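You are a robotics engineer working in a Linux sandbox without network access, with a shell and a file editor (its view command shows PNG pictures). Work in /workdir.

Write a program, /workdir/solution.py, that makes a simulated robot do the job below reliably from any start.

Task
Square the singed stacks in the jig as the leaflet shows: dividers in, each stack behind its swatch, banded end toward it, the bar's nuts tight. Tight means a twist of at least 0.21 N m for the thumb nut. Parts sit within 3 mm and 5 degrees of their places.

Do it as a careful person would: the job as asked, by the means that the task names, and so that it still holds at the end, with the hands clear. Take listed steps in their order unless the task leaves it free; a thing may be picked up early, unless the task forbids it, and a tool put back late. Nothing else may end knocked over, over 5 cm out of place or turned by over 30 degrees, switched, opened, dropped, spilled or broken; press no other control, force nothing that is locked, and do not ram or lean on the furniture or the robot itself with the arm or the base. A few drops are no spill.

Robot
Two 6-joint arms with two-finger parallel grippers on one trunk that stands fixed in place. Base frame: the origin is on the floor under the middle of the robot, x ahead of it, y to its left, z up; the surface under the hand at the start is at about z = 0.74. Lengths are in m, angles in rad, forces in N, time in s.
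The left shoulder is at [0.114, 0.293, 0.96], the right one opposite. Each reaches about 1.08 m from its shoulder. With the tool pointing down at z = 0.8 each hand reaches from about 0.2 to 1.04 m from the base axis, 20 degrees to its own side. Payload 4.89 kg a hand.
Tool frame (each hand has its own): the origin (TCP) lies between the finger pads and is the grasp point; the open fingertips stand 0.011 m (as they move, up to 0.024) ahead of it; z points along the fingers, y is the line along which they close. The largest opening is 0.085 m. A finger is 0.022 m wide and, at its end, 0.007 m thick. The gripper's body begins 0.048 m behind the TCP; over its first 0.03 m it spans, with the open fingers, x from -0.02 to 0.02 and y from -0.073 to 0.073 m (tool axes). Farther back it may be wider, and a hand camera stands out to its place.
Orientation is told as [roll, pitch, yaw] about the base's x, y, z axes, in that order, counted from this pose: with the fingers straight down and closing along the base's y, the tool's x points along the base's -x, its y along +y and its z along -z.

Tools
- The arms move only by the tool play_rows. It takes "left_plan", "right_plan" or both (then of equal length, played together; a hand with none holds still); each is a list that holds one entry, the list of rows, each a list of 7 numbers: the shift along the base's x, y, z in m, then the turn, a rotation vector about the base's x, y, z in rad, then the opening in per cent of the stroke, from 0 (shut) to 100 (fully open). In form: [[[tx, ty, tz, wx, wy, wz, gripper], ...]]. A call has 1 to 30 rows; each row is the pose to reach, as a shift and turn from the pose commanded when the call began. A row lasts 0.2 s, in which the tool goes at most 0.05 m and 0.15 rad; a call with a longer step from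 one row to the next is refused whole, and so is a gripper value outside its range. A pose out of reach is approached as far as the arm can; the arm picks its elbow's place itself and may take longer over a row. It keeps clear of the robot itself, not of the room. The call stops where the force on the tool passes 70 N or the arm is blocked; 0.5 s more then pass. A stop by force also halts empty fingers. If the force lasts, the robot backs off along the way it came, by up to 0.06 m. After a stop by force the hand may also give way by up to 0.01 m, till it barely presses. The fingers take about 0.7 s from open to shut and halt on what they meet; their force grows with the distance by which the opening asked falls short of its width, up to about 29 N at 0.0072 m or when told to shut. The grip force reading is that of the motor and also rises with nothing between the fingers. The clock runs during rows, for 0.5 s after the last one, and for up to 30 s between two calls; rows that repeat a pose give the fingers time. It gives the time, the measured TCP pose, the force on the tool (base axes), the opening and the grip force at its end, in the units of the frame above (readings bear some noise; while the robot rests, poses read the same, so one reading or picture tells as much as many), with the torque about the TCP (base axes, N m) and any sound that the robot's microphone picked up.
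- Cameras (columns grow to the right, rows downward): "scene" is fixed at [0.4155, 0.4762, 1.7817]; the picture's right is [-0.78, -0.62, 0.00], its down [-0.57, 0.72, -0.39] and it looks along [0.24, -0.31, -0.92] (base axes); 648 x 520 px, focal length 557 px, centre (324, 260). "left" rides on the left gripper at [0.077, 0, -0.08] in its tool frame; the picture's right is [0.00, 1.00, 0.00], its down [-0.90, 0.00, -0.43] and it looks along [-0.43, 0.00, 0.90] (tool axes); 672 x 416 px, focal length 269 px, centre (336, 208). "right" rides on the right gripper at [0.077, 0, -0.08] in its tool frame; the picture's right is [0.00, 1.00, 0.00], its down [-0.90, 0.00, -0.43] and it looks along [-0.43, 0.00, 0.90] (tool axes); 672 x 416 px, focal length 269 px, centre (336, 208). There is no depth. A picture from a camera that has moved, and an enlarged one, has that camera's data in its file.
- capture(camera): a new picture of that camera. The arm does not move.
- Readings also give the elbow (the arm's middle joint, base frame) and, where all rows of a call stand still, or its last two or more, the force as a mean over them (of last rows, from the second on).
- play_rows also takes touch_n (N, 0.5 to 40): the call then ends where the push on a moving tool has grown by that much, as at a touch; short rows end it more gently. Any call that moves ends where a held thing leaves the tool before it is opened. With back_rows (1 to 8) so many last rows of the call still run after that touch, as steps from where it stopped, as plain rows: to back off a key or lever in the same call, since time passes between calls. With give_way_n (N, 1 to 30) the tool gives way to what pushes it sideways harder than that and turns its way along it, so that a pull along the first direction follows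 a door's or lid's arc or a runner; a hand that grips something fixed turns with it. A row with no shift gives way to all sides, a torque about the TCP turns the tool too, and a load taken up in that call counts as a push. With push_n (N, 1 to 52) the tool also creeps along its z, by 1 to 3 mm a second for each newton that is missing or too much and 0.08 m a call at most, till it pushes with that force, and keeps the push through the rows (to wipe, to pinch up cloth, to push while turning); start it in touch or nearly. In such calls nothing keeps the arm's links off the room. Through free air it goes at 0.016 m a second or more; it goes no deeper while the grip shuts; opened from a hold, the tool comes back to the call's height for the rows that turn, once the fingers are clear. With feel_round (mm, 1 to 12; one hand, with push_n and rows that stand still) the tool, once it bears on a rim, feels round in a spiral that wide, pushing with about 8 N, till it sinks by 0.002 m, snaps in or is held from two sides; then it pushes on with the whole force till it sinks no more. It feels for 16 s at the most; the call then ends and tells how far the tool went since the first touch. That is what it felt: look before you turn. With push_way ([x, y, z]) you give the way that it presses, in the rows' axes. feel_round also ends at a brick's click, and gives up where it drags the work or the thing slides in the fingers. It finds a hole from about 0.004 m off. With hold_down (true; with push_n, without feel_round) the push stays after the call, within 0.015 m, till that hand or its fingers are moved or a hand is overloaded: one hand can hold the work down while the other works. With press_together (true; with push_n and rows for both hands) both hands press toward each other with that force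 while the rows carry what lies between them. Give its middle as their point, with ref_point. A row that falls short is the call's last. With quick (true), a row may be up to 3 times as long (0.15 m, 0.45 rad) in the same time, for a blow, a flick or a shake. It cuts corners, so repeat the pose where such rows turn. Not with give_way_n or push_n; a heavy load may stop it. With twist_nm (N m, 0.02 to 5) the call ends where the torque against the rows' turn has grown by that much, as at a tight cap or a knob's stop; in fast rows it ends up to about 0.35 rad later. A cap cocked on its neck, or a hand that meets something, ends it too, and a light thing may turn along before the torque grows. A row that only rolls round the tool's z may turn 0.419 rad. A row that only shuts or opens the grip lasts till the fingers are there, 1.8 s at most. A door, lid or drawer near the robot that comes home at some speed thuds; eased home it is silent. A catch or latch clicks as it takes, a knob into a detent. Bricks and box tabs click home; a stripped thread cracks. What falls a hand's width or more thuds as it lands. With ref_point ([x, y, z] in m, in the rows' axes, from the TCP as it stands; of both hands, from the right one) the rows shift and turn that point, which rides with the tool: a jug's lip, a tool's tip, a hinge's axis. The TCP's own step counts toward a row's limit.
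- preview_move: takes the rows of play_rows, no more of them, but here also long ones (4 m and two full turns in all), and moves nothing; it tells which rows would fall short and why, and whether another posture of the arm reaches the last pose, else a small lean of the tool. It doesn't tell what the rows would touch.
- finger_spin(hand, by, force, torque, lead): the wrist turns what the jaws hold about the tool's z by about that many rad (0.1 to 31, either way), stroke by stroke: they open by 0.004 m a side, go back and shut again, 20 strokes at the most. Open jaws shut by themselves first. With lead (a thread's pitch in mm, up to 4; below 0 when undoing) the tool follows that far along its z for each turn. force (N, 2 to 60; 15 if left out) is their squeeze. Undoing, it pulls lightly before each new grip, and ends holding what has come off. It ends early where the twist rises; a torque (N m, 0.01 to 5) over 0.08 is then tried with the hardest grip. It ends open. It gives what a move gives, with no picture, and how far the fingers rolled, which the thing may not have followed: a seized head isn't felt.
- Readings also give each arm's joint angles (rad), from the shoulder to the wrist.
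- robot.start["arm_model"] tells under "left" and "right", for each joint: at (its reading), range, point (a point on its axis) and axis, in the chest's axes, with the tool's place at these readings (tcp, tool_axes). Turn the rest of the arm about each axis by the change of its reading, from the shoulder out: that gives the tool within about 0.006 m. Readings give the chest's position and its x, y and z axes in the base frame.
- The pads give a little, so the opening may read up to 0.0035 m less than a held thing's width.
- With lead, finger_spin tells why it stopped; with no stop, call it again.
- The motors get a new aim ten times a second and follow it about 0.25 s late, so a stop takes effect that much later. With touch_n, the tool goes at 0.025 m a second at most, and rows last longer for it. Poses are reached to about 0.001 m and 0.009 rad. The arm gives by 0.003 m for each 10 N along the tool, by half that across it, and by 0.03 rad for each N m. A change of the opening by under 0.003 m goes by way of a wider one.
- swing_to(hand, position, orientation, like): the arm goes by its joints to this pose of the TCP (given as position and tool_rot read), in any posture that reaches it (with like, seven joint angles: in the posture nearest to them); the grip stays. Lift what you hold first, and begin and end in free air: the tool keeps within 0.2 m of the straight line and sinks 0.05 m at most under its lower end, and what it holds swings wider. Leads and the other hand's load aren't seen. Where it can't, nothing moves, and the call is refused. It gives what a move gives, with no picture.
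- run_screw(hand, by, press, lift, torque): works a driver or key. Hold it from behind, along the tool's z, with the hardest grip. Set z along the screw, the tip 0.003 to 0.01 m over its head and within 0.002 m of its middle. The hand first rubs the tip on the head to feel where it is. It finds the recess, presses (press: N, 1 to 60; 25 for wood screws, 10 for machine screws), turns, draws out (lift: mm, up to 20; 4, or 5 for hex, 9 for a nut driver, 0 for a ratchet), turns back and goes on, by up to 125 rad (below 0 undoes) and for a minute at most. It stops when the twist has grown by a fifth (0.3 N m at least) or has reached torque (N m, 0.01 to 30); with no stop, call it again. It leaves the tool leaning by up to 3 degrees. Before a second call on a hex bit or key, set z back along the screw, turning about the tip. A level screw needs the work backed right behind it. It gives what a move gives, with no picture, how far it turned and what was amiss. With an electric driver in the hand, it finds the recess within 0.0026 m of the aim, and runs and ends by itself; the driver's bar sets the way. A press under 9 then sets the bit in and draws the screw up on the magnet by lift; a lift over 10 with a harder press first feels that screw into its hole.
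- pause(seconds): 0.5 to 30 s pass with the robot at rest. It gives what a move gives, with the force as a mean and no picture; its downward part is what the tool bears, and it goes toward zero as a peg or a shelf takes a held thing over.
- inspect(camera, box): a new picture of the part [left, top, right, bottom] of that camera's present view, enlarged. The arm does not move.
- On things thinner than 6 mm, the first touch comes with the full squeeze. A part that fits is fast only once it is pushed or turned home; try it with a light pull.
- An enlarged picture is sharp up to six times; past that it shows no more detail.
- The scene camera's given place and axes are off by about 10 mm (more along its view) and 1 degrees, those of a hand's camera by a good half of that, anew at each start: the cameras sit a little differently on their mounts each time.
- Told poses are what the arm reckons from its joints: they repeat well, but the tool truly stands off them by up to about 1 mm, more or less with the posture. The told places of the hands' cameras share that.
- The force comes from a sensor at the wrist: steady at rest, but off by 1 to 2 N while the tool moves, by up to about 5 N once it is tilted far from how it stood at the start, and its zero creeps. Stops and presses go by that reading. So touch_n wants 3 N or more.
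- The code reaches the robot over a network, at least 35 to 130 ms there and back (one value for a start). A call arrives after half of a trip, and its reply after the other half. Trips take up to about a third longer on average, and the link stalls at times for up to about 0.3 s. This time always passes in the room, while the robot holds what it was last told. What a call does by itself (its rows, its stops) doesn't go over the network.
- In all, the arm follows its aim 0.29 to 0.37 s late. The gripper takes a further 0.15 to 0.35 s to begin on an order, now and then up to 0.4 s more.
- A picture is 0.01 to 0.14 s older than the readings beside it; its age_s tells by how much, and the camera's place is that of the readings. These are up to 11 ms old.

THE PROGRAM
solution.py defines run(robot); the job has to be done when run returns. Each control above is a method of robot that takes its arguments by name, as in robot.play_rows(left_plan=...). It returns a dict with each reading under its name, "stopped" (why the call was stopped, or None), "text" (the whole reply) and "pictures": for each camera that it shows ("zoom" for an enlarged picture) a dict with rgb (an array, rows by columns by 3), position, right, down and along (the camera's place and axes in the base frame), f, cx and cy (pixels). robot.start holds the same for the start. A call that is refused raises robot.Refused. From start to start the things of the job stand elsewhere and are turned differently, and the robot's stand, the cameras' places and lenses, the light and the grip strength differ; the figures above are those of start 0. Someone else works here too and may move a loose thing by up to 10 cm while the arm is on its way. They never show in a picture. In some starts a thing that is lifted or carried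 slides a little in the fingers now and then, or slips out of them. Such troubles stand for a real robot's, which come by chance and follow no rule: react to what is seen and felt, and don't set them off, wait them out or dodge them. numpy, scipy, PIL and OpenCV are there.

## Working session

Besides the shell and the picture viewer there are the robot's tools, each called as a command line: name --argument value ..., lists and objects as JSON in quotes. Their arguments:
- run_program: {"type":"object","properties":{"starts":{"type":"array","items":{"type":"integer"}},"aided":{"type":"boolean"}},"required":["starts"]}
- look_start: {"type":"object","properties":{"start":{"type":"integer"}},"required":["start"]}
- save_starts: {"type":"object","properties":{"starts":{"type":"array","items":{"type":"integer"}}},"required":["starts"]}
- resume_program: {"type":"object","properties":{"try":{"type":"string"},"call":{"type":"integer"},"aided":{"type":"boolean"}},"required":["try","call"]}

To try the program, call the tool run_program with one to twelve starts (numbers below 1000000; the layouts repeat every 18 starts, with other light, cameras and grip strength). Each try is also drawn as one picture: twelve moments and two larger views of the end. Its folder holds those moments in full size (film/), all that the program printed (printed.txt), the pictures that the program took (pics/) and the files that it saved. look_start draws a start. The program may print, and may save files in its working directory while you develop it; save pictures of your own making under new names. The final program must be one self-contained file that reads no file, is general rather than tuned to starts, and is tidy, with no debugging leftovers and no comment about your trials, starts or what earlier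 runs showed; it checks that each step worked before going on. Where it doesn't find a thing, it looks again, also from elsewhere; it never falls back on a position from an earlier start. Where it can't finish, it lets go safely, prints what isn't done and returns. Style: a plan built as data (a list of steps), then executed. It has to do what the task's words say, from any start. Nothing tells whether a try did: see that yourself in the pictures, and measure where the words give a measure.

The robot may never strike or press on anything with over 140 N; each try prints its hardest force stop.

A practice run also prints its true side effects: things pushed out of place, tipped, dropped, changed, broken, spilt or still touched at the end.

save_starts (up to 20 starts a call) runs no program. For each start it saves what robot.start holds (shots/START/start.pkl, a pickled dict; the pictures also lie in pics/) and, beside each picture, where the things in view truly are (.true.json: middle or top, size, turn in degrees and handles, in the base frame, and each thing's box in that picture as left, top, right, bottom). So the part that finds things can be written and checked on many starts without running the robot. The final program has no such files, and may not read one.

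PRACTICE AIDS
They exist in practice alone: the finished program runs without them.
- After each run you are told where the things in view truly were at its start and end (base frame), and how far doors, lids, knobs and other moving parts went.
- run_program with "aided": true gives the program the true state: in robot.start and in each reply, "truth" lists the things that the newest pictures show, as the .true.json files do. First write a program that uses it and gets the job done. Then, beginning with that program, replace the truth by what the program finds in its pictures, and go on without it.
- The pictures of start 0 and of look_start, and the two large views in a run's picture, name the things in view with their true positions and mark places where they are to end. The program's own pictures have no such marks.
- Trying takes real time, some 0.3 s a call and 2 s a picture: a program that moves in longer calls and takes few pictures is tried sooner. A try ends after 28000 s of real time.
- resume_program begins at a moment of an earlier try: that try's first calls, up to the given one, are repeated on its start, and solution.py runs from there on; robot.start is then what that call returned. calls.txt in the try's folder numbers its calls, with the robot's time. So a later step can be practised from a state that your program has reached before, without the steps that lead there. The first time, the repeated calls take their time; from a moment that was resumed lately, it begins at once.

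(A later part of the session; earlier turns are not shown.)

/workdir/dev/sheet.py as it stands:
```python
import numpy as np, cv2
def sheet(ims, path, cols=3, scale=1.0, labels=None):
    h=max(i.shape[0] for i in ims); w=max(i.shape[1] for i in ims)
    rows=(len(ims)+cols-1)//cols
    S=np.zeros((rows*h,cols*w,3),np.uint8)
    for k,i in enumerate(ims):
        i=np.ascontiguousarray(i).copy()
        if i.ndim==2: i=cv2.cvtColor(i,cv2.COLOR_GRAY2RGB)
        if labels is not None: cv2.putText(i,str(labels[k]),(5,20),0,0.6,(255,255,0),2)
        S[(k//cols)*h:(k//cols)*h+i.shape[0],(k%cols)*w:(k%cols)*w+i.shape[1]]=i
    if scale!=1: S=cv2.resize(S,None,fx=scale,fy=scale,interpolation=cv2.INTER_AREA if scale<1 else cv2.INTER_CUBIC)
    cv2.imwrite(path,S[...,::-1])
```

run_program --starts '[0,4,7,8,10,14,15,16]' --aided true

```text
start 0: the program ran to its end; ended at 38 s after 22 calls; force stops 0; side effects: none; picture: runs/008_start0/film.png
truly, at the start (base frame, m): squaring jig middle [0.746, 0.179, 0.815], turned 149.0 degrees; black lining stack middle [0.473, -0.057, 0.802], turned -132.0 degrees; blue lining stack middle [0.855, 0.349, 0.802], turned -134.0 degrees; grey lining stack middle [0.564, 0.063, 0.802], turned 65.0 degrees; brown lining stack middle [0.955, 0.453, 0.802], turned -134.0 degrees; divider middle [1.005, 0.504, 0.784], turned -134.0 degrees; divider middle [0.902, 0.398, 0.784], turned -134.0 degrees; divider middle [0.523, 0.0, 0.784], turned -132.0 degrees; clamp bar middle [0.4, -0.094, 0.756], turned -42.0 degrees; thumb nut middle [0.853, 0.552, 0.757], turned 136.0 degrees; thumb nut middle [0.73, 0.452, 0.757], turned -47.0 degrees; divider board middle [0.474, -0.01, 0.75], turned -132.0 degrees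; squaring leaflet middle [0.97, -0.011, 0.873], turned -139.0 degrees
truly, at the end (base frame, m): squaring jig middle [0.746, 0.179, 0.815], turned 149.0 degrees; black lining stack middle [0.473, -0.057, 0.802], turned -132.0 degrees; blue lining stack middle [0.855, 0.349, 0.802], turned -134.0 degrees; grey lining stack middle [0.564, 0.063, 0.802], turned 65.0 degrees; brown lining stack middle [0.955, 0.453, 0.802], turned -134.0 degrees; divider middle [1.005, 0.504, 0.784], turned -134.0 degrees; divider middle [0.902, 0.398, 0.784], turned -134.0 degrees; divider middle [0.523, 0.0, 0.784], turned -132.0 degrees; clamp bar middle [0.4, -0.094, 0.756], turned -42.0 degrees; thumb nut middle [0.853, 0.552, 0.757], turned 136.0 degrees; thumb nut middle [0.73, 0.452, 0.757], turned -47.0 degrees; squaring leaflet middle [0.97, -0.011, 0.873], turned -139.0 degrees; sandal leaflet middle [0.471, -0.698, 0.983], turned -135.0 degrees; stack board middle [0.909, 0.448, 0.75], turned -134.0 degrees; divider board middle [0.474, -0.01, 0.75], turned -132.0 degrees
None

start 4: the program ran to its end; ended at 36 s after 22 calls; force stops 0; side effects: none; picture: runs/008_start4/film.png
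truly, at the start (base frame, m): squaring jig middle [0.75, 0.194, 0.815], turned 127.0 degrees; black lining stack middle [0.466, -0.041, 0.802], turned -141.0 degrees; blue lining stack middle [0.873, 0.361, 0.802], turned -132.0 degrees; grey lining stack middle [0.596, 0.061, 0.797], turned -108.0 degrees; brown lining stack middle [0.969, 0.468, 0.802], turned -132.0 degrees; divider middle [1.016, 0.522, 0.784], turned -132.0 degrees; divider middle [0.918, 0.412, 0.784], turned -132.0 degrees; divider middle [0.525, 0.008, 0.784], turned -141.0 degrees; clamp bar middle [0.388, -0.066, 0.756], turned -51.0 degrees; thumb nut middle [0.863, 0.563, 0.757], turned 138.0 degrees; thumb nut middle [0.777, 0.47, 0.757], turned 52.0 degrees; divider board middle [0.475, 0.005, 0.75], turned -141.0 degrees; squaring leaflet middle [0.881, -0.091, 0.873], turned -141.0 degrees
truly, at the end (base frame, m): squaring jig middle [0.75, 0.194, 0.815], turned 127.0 degrees; black lining stack middle [0.466, -0.041, 0.802], turned -141.0 degrees; blue lining stack middle [0.873, 0.361, 0.802], turned -132.0 degrees; grey lining stack middle [0.596, 0.061, 0.797], turned -108.0 degrees; brown lining stack middle [0.969, 0.468, 0.802], turned -132.0 degrees; divider middle [1.016, 0.522, 0.784], turned -132.0 degrees; divider middle [0.918, 0.412, 0.784], turned -132.0 degrees; divider middle [0.525, 0.008, 0.784], turned -141.0 degrees; clamp bar middle [0.388, -0.066, 0.756], turned -51.0 degrees; thumb nut middle [0.863, 0.563, 0.757], turned 138.0 degrees; thumb nut middle [0.777, 0.47, 0.757], turned 52.0 degrees; squaring leaflet middle [0.881, -0.091, 0.873], turned -141.0 degrees; sandal leaflet middle [0.471, -0.698, 0.983], turned -135.0 degrees; stack board middle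 [0.922, 0.461, 0.75], turned -132.0 degrees; divider board middle [0.475, 0.005, 0.75], turned -141.0 degrees
None

start 7: the program ran to its end; ended at 37 s after 22 calls; force stops 0; side effects: none; picture: runs/008_start7/film.png
truly, at the start (base frame, m): squaring jig middle [0.763, 0.175, 0.815], turned 137.0 degrees; black lining stack middle [0.468, -0.036, 0.802], turned -135.0 degrees; blue lining stack middle [0.876, 0.378, 0.802], turned -133.0 degrees; grey lining stack middle [0.569, 0.066, 0.802], turned 45.0 degrees; brown lining stack middle [0.975, 0.482, 0.802], turned -133.0 degrees; divider middle [1.024, 0.535, 0.784], turned -133.0 degrees; divider middle [0.922, 0.427, 0.784], turned -133.0 degrees; divider middle [0.521, 0.018, 0.784], turned -135.0 degrees; clamp bar middle [0.393, -0.069, 0.756], turned -45.0 degrees; thumb nut middle [0.871, 0.58, 0.757], turned 137.0 degrees; thumb nut middle [0.764, 0.46, 0.758], turned 133.0 degrees; divider board middle [0.472, 0.01, 0.75], turned -135.0 degrees; stack board middle [0.928, 0.477, 0.75], turned -133.0 degrees
truly, at the end (base frame, m): squaring jig middle [0.763, 0.175, 0.815], turned 137.0 degrees; black lining stack middle [0.468, -0.036, 0.802], turned -135.0 degrees; blue lining stack middle [0.876, 0.378, 0.802], turned -133.0 degrees; grey lining stack middle [0.569, 0.066, 0.802], turned 45.0 degrees; brown lining stack middle [0.975, 0.482, 0.802], turned -133.0 degrees; divider middle [1.024, 0.535, 0.784], turned -133.0 degrees; divider middle [0.922, 0.427, 0.784], turned -133.0 degrees; divider middle [0.521, 0.018, 0.784], turned -135.0 degrees; clamp bar middle [0.393, -0.069, 0.756], turned -45.0 degrees; thumb nut middle [0.871, 0.58, 0.757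], turned 137.0 degrees; thumb nut middle [0.764, 0.46, 0.758], turned 133.0 degrees; squaring leaflet middle [1.045, 0.046, 0.873], turned -125.0 degrees; sandal leaflet middle [0.471, -0.698, 0.983], turned -135.0 degrees; divider board middle [0.472, 0.01, 0.75], turned -135.0 degrees; stack board middle [0.928, 0.477, 0.75], turned -133.0 degrees
None

start 8: the program ran to its end; ended at 35 s after 22 calls; force stops 0; side effects: none; picture: runs/008_start8/film.png
truly, at the start (base frame, m): squaring jig middle [0.761, 0.156, 0.815], turned -135.0 degrees; black lining stack middle [0.487, -0.05, 0.802], turned -133.0 degrees; blue lining stack middle [0.89, 0.365, 0.802], turned -131.0 degrees; grey lining stack middle [0.584, 0.055, 0.802], turned 47.0 degrees; brown lining stack middle [1.009, 0.462, 0.802], turned -150.0 degrees; divider middle [1.033, 0.527, 0.784], turned -131.0 degrees; divider middle [0.935, 0.416, 0.784], turned -131.0 degrees; divider middle [0.538, 0.006, 0.784], turned -133.0 degrees; clamp bar middle [0.447, -0.135, 0.756], turned 141.0 degrees; thumb nut middle [0.894, 0.578, 0.757], turned 38.0 degrees; thumb nut middle [0.797, 0.448, 0.758], turned 87.0 degrees; divider board middle [0.489, -0.003, 0.75], turned -133.0 degrees
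truly, at the end (base frame, m): squaring jig middle [0.761, 0.156, 0.815], turned -135.0 degrees; black lining stack middle [0.487, -0.05, 0.802], turned -133.0 degrees; blue lining stack middle [0.89, 0.365, 0.802], turned -131.0 degrees; grey lining stack middle [0.584, 0.055, 0.802], turned 47.0 degrees; brown lining stack middle [1.009, 0.462, 0.802], turned -150.0 degrees; divider middle [1.033, 0.527, 0.784], turned -131.0 degrees; divider middle [0.935, 0.416, 0.784], turned -131.0 degrees; divider middle [0.538, 0.006, 0.784], turned -133.0 degrees; clamp bar middle [0.447, -0.135, 0.756], turned 141.0 degrees; thumb nut middle [0.894, 0.578, 0.757], turned 38.0 degrees; thumb nut middle [0.797, 0.448, 0.758], turned 87.0 degrees; squaring leaflet middle [1.017, 0.067, 0.873], turned -131.0 degrees; sandal leaflet middle [0.471, -0.698, 0.983], turned -135.0 degrees; divider board middle [0.489, -0.003, 0.75], turned -133.0 degrees; stack board middle [0.939, 0.466, 0.75], turned -131.0 degrees
None

start 10: the program ran to its end; ended at 37 s after 22 calls; force stops 0; side effects: none; picture: runs/008_start10/film.png
truly, at the start (base frame, m): squaring jig middle [0.796, 0.12, 0.815], turned -135.0 degrees; black lining stack middle [0.524, -0.063, 0.802], turned 55.0 degrees; blue lining stack middle [0.889, 0.321, 0.802], turned -133.0 degrees; grey lining stack middle [0.609, 0.015, 0.802], turned 55.0 degrees; brown lining stack middle [0.987, 0.426, 0.802], turned -133.0 degrees; divider middle [1.037, 0.479, 0.784], turned -133.0 degrees; divider middle [0.936, 0.37, 0.784], turned -133.0 degrees; divider middle [0.569, -0.041, 0.784], turned -125.0 degrees; clamp bar middle [0.457, -0.147, 0.756], turned -35.0 degrees; thumb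 nut middle [0.884, 0.523, 0.757], turned 137.0 degrees; thumb nut middle [0.785, 0.418, 0.757], turned 137.0 degrees; divider board middle [0.522, -0.056, 0.75], turned -125.0 degrees; stack board middle [0.941, 0.42, 0.75], turned -133.0 degrees; squaring leaflet middle [0.968, -0.036, 0.873], turned -133.0 degrees
truly, at the end (base frame, m): squaring jig middle [0.796, 0.12, 0.815], turned -135.0 degrees; black lining stack middle [0.524, -0.063, 0.802], turned 55.0 degrees; blue lining stack middle [0.889, 0.321, 0.802], turned -133.0 degrees; grey lining stack middle [0.609, 0.015, 0.802], turned 55.0 degrees; brown lining stack middle [0.987, 0.426, 0.802], turned -133.0 degrees; divider middle [1.037, 0.479, 0.784], turned -133.0 degrees; divider middle [0.936, 0.37, 0.784], turned -133.0 degrees; divider middle [0.569, -0.041, 0.784], turned -125.0 degrees; clamp bar middle [0.457, -0.147, 0.756], turned -35.0 degrees; thumb nut middle [0.884, 0.523, 0.757], turned 137.0 degrees; thumb nut middle [0.785, 0.418, 0.757], turned 137.0 degrees; squaring leaflet middle [0.968, -0.036, 0.873], turned -133.0 degrees; divider board middle [0.522, -0.056, 0.75], turned -125.0 degrees; sandal leaflet middle [0.507, -0.733, 0.983], turned -135.0 degrees; stack board middle [0.941, 0.42, 0.75], turned -133.0 degrees
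None

start 14: the program ran to its end; ended at 38 s after 22 calls; force stops 0; side effects: none; picture: runs/008_start14/film.png
truly, at the start (base frame, m): squaring jig middle [0.761, 0.226, 0.815], turned -135.0 degrees; black lining stack middle [0.458, 0.012, 0.802], turned -131.0 degrees; blue lining stack middle [0.885, 0.45, 0.802], turned -145.0 degrees; grey lining stack middle [0.552, 0.121, 0.802], turned 49.0 degrees; brown lining stack middle [1.003, 0.533, 0.802], turned -145.0 degrees; divider middle [1.062, 0.574, 0.784], turned -145.0 degrees; divider middle [0.94, 0.489, 0.784], turned -145.0 degrees; divider middle [0.507, 0.07, 0.784], turned -131.0 degrees; clamp bar middle [0.41, -0.007, 0.756], turned -40.0 degrees; thumb nut middle [0.921, 0.649, 0.757], turned 125.0 degrees; thumb nut middle [0.803, 0.567, 0.757], turned 125.0 degrees; divider board middle [0.459, 0.059, 0.75], turned -131.0 degrees; squaring leaflet middle [0.885, -0.015, 0.873], turned -147.0 degrees
truly, at the end (base frame, m): squaring jig middle [0.761, 0.226, 0.815], turned -135.0 degrees; black lining stack middle [0.458, 0.012, 0.802], turned -131.0 degrees; blue lining stack middle [0.885, 0.45, 0.802], turned -145.0 degrees; grey lining stack middle [0.552, 0.121, 0.802], turned 49.0 degrees; brown lining stack middle [1.003, 0.533, 0.802], turned -145.0 degrees; divider middle [1.062, 0.574, 0.784], turned -145.0 degrees; divider middle [0.94, 0.489, 0.784], turned -145.0 degrees; divider middle [0.507, 0.07, 0.784], turned -131.0 degrees; clamp bar middle [0.41, -0.007, 0.756], turned -40.0 degrees; thumb nut middle [0.921, 0.649, 0.757], turned 125.0 degrees; thumb nut middle [0.803, 0.567, 0.757], turned 125.0 degrees; squaring leaflet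 middle [0.885, -0.015, 0.873], turned -147.0 degrees; sandal leaflet middle [0.471, -0.627, 0.983], turned -135.0 degrees; divider board middle [0.459, 0.059, 0.75], turned -131.0 degrees
None

start 15: the program ran to its end; ended at 37 s after 22 calls; force stops 0; side effects: none; picture: runs/008_start15/film.png
truly, at the start (base frame, m): squaring jig middle [0.761, 0.226, 0.815], turned -135.0 degrees; black lining stack middle [0.465, 0.016, 0.802], turned -140.0 degrees; blue lining stack middle [0.907, 0.42, 0.802], turned -130.0 degrees; grey lining stack middle [0.574, 0.109, 0.802], turned 40.0 degrees; brown lining stack middle [0.999, 0.531, 0.802], turned -130.0 degrees; divider middle [1.045, 0.587, 0.784], turned -130.0 degrees; divider middle [0.95, 0.473, 0.784], turned -130.0 degrees; divider middle [0.523, 0.065, 0.784], turned -140.0 degrees; clamp bar middle [0.388, -0.01, 0.756], turned -50.0 degrees; thumb nut middle [0.889, 0.622, 0.757], turned 140.0 degrees; thumb nut middle [0.797, 0.511, 0.757], turned 140.0 degrees; divider board middle [0.473, 0.062, 0.75], turned -140.0 degrees; squaring leaflet middle [0.876, 0.002, 0.873], turned -142.0 degrees
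truly, at the end (base frame, m): squaring jig middle [0.761, 0.226, 0.815], turned -135.0 degrees; black lining stack middle [0.465, 0.016, 0.802], turned -140.0 degrees; blue lining stack middle [0.907, 0.42, 0.802], turned -130.0 degrees; grey lining stack middle [0.574, 0.109, 0.802], turned 40.0 degrees; brown lining stack middle [0.999, 0.531, 0.802], turned -130.0 degrees; divider middle [1.045, 0.587, 0.784], turned -130.0 degrees; divider middle [0.95, 0.473, 0.784], turned -130.0 degrees; divider middle [0.523, 0.065, 0.784], turned -140.0 degrees; clamp bar middle [0.388, -0.01, 0.756], turned -50.0 degrees; thumb nut middle [0.889, 0.622, 0.757], turned 140.0 degrees; thumb nut middle [0.797, 0.511, 0.757], turned 140.0 degrees; squaring leaflet middle [0.876, 0.002, 0.873], turned -142.0 degrees; sandal leaflet middle [0.471, -0.627, 0.983], turned -135.0 degrees; divider board middle [0.473, 0.062, 0.75], turned -140.0 degrees; stack board middle [0.953, 0.523, 0.75], turned -130.0 degrees
None

start 16: the program ran to its end; ended at 37 s after 22 calls; force stops 0; side effects: none; picture: runs/008_start16/film.png
truly, at the start (base frame, m): squaring jig middle [0.796, 0.12, 0.815], turned -135.0 degrees; black lining stack middle [0.505, -0.072, 0.802], turned -129.0 degrees; blue lining stack middle [0.9, 0.285, 0.802], turned -137.0 degrees; grey lining stack middle [0.595, 0.04, 0.802], turned 51.0 degrees; brown lining stack middle [1.006, 0.383, 0.802], turned -137.0 degrees; divider middle [1.058, 0.432, 0.784], turned -137.0 degrees; divider middle [0.95, 0.331, 0.784], turned -137.0 degrees; divider middle [0.552, -0.013, 0.784], turned -129.0 degrees; clamp bar middle [0.434, -0.113, 0.756], turned -39.0 degrees; thumb nut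 middle [0.912, 0.469, 0.758], turned -138.0 degrees; thumb nut middle [0.806, 0.368, 0.757], turned -159.0 degrees; divider board middle [0.504, -0.025, 0.75], turned -129.0 degrees
truly, at the end (base frame, m): squaring jig middle [0.796, 0.12, 0.815], turned -135.0 degrees; black lining stack middle [0.505, -0.072, 0.802], turned -129.0 degrees; blue lining stack middle [0.9, 0.285, 0.802], turned -137.0 degrees; grey lining stack middle [0.595, 0.04, 0.802], turned 51.0 degrees; brown lining stack middle [1.006, 0.383, 0.802], turned -137.0 degrees; divider middle [1.058, 0.432, 0.784], turned -137.0 degrees; divider middle [0.95, 0.331, 0.784], turned -137.0 degrees; divider middle [0.552, -0.013, 0.784], turned -129.0 degrees; clamp bar middle [0.434, -0.113, 0.756], turned -39.0 degrees; thumb nut middle [0.912, 0.469, 0.758], turned -138.0 degrees; thumb nut middle [0.806, 0.368, 0.757], turned -159.0 degrees; squaring leaflet middle [0.998, -0.057, 0.873], turned -137.0 degrees; stack board middle [0.959, 0.38, 0.75], turned -137.0 degrees; sandal leaflet middle [0.507, -0.733, 0.983], turned -135.0 degrees; divider board middle [0.504, -0.025, 0.75], turned -129.0 degrees
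None
```

```bash
cd /workdir/dev; python3 - <<'E'
import pickle,glob
from sheet import *
ims=[];lab=[]
for s in (0,4,7,8,10,14,15,16):
    L=pickle.load(open(f'../runs/008_start{s}/log.pkl','rb'))['log']
    for k in (0,3): ims.append(L[k]['pic']['rgb']); lab.append(s)
sheet(ims,'../tmp/a.png',4,0.75,lab)
E
```

```text
(no output)
```

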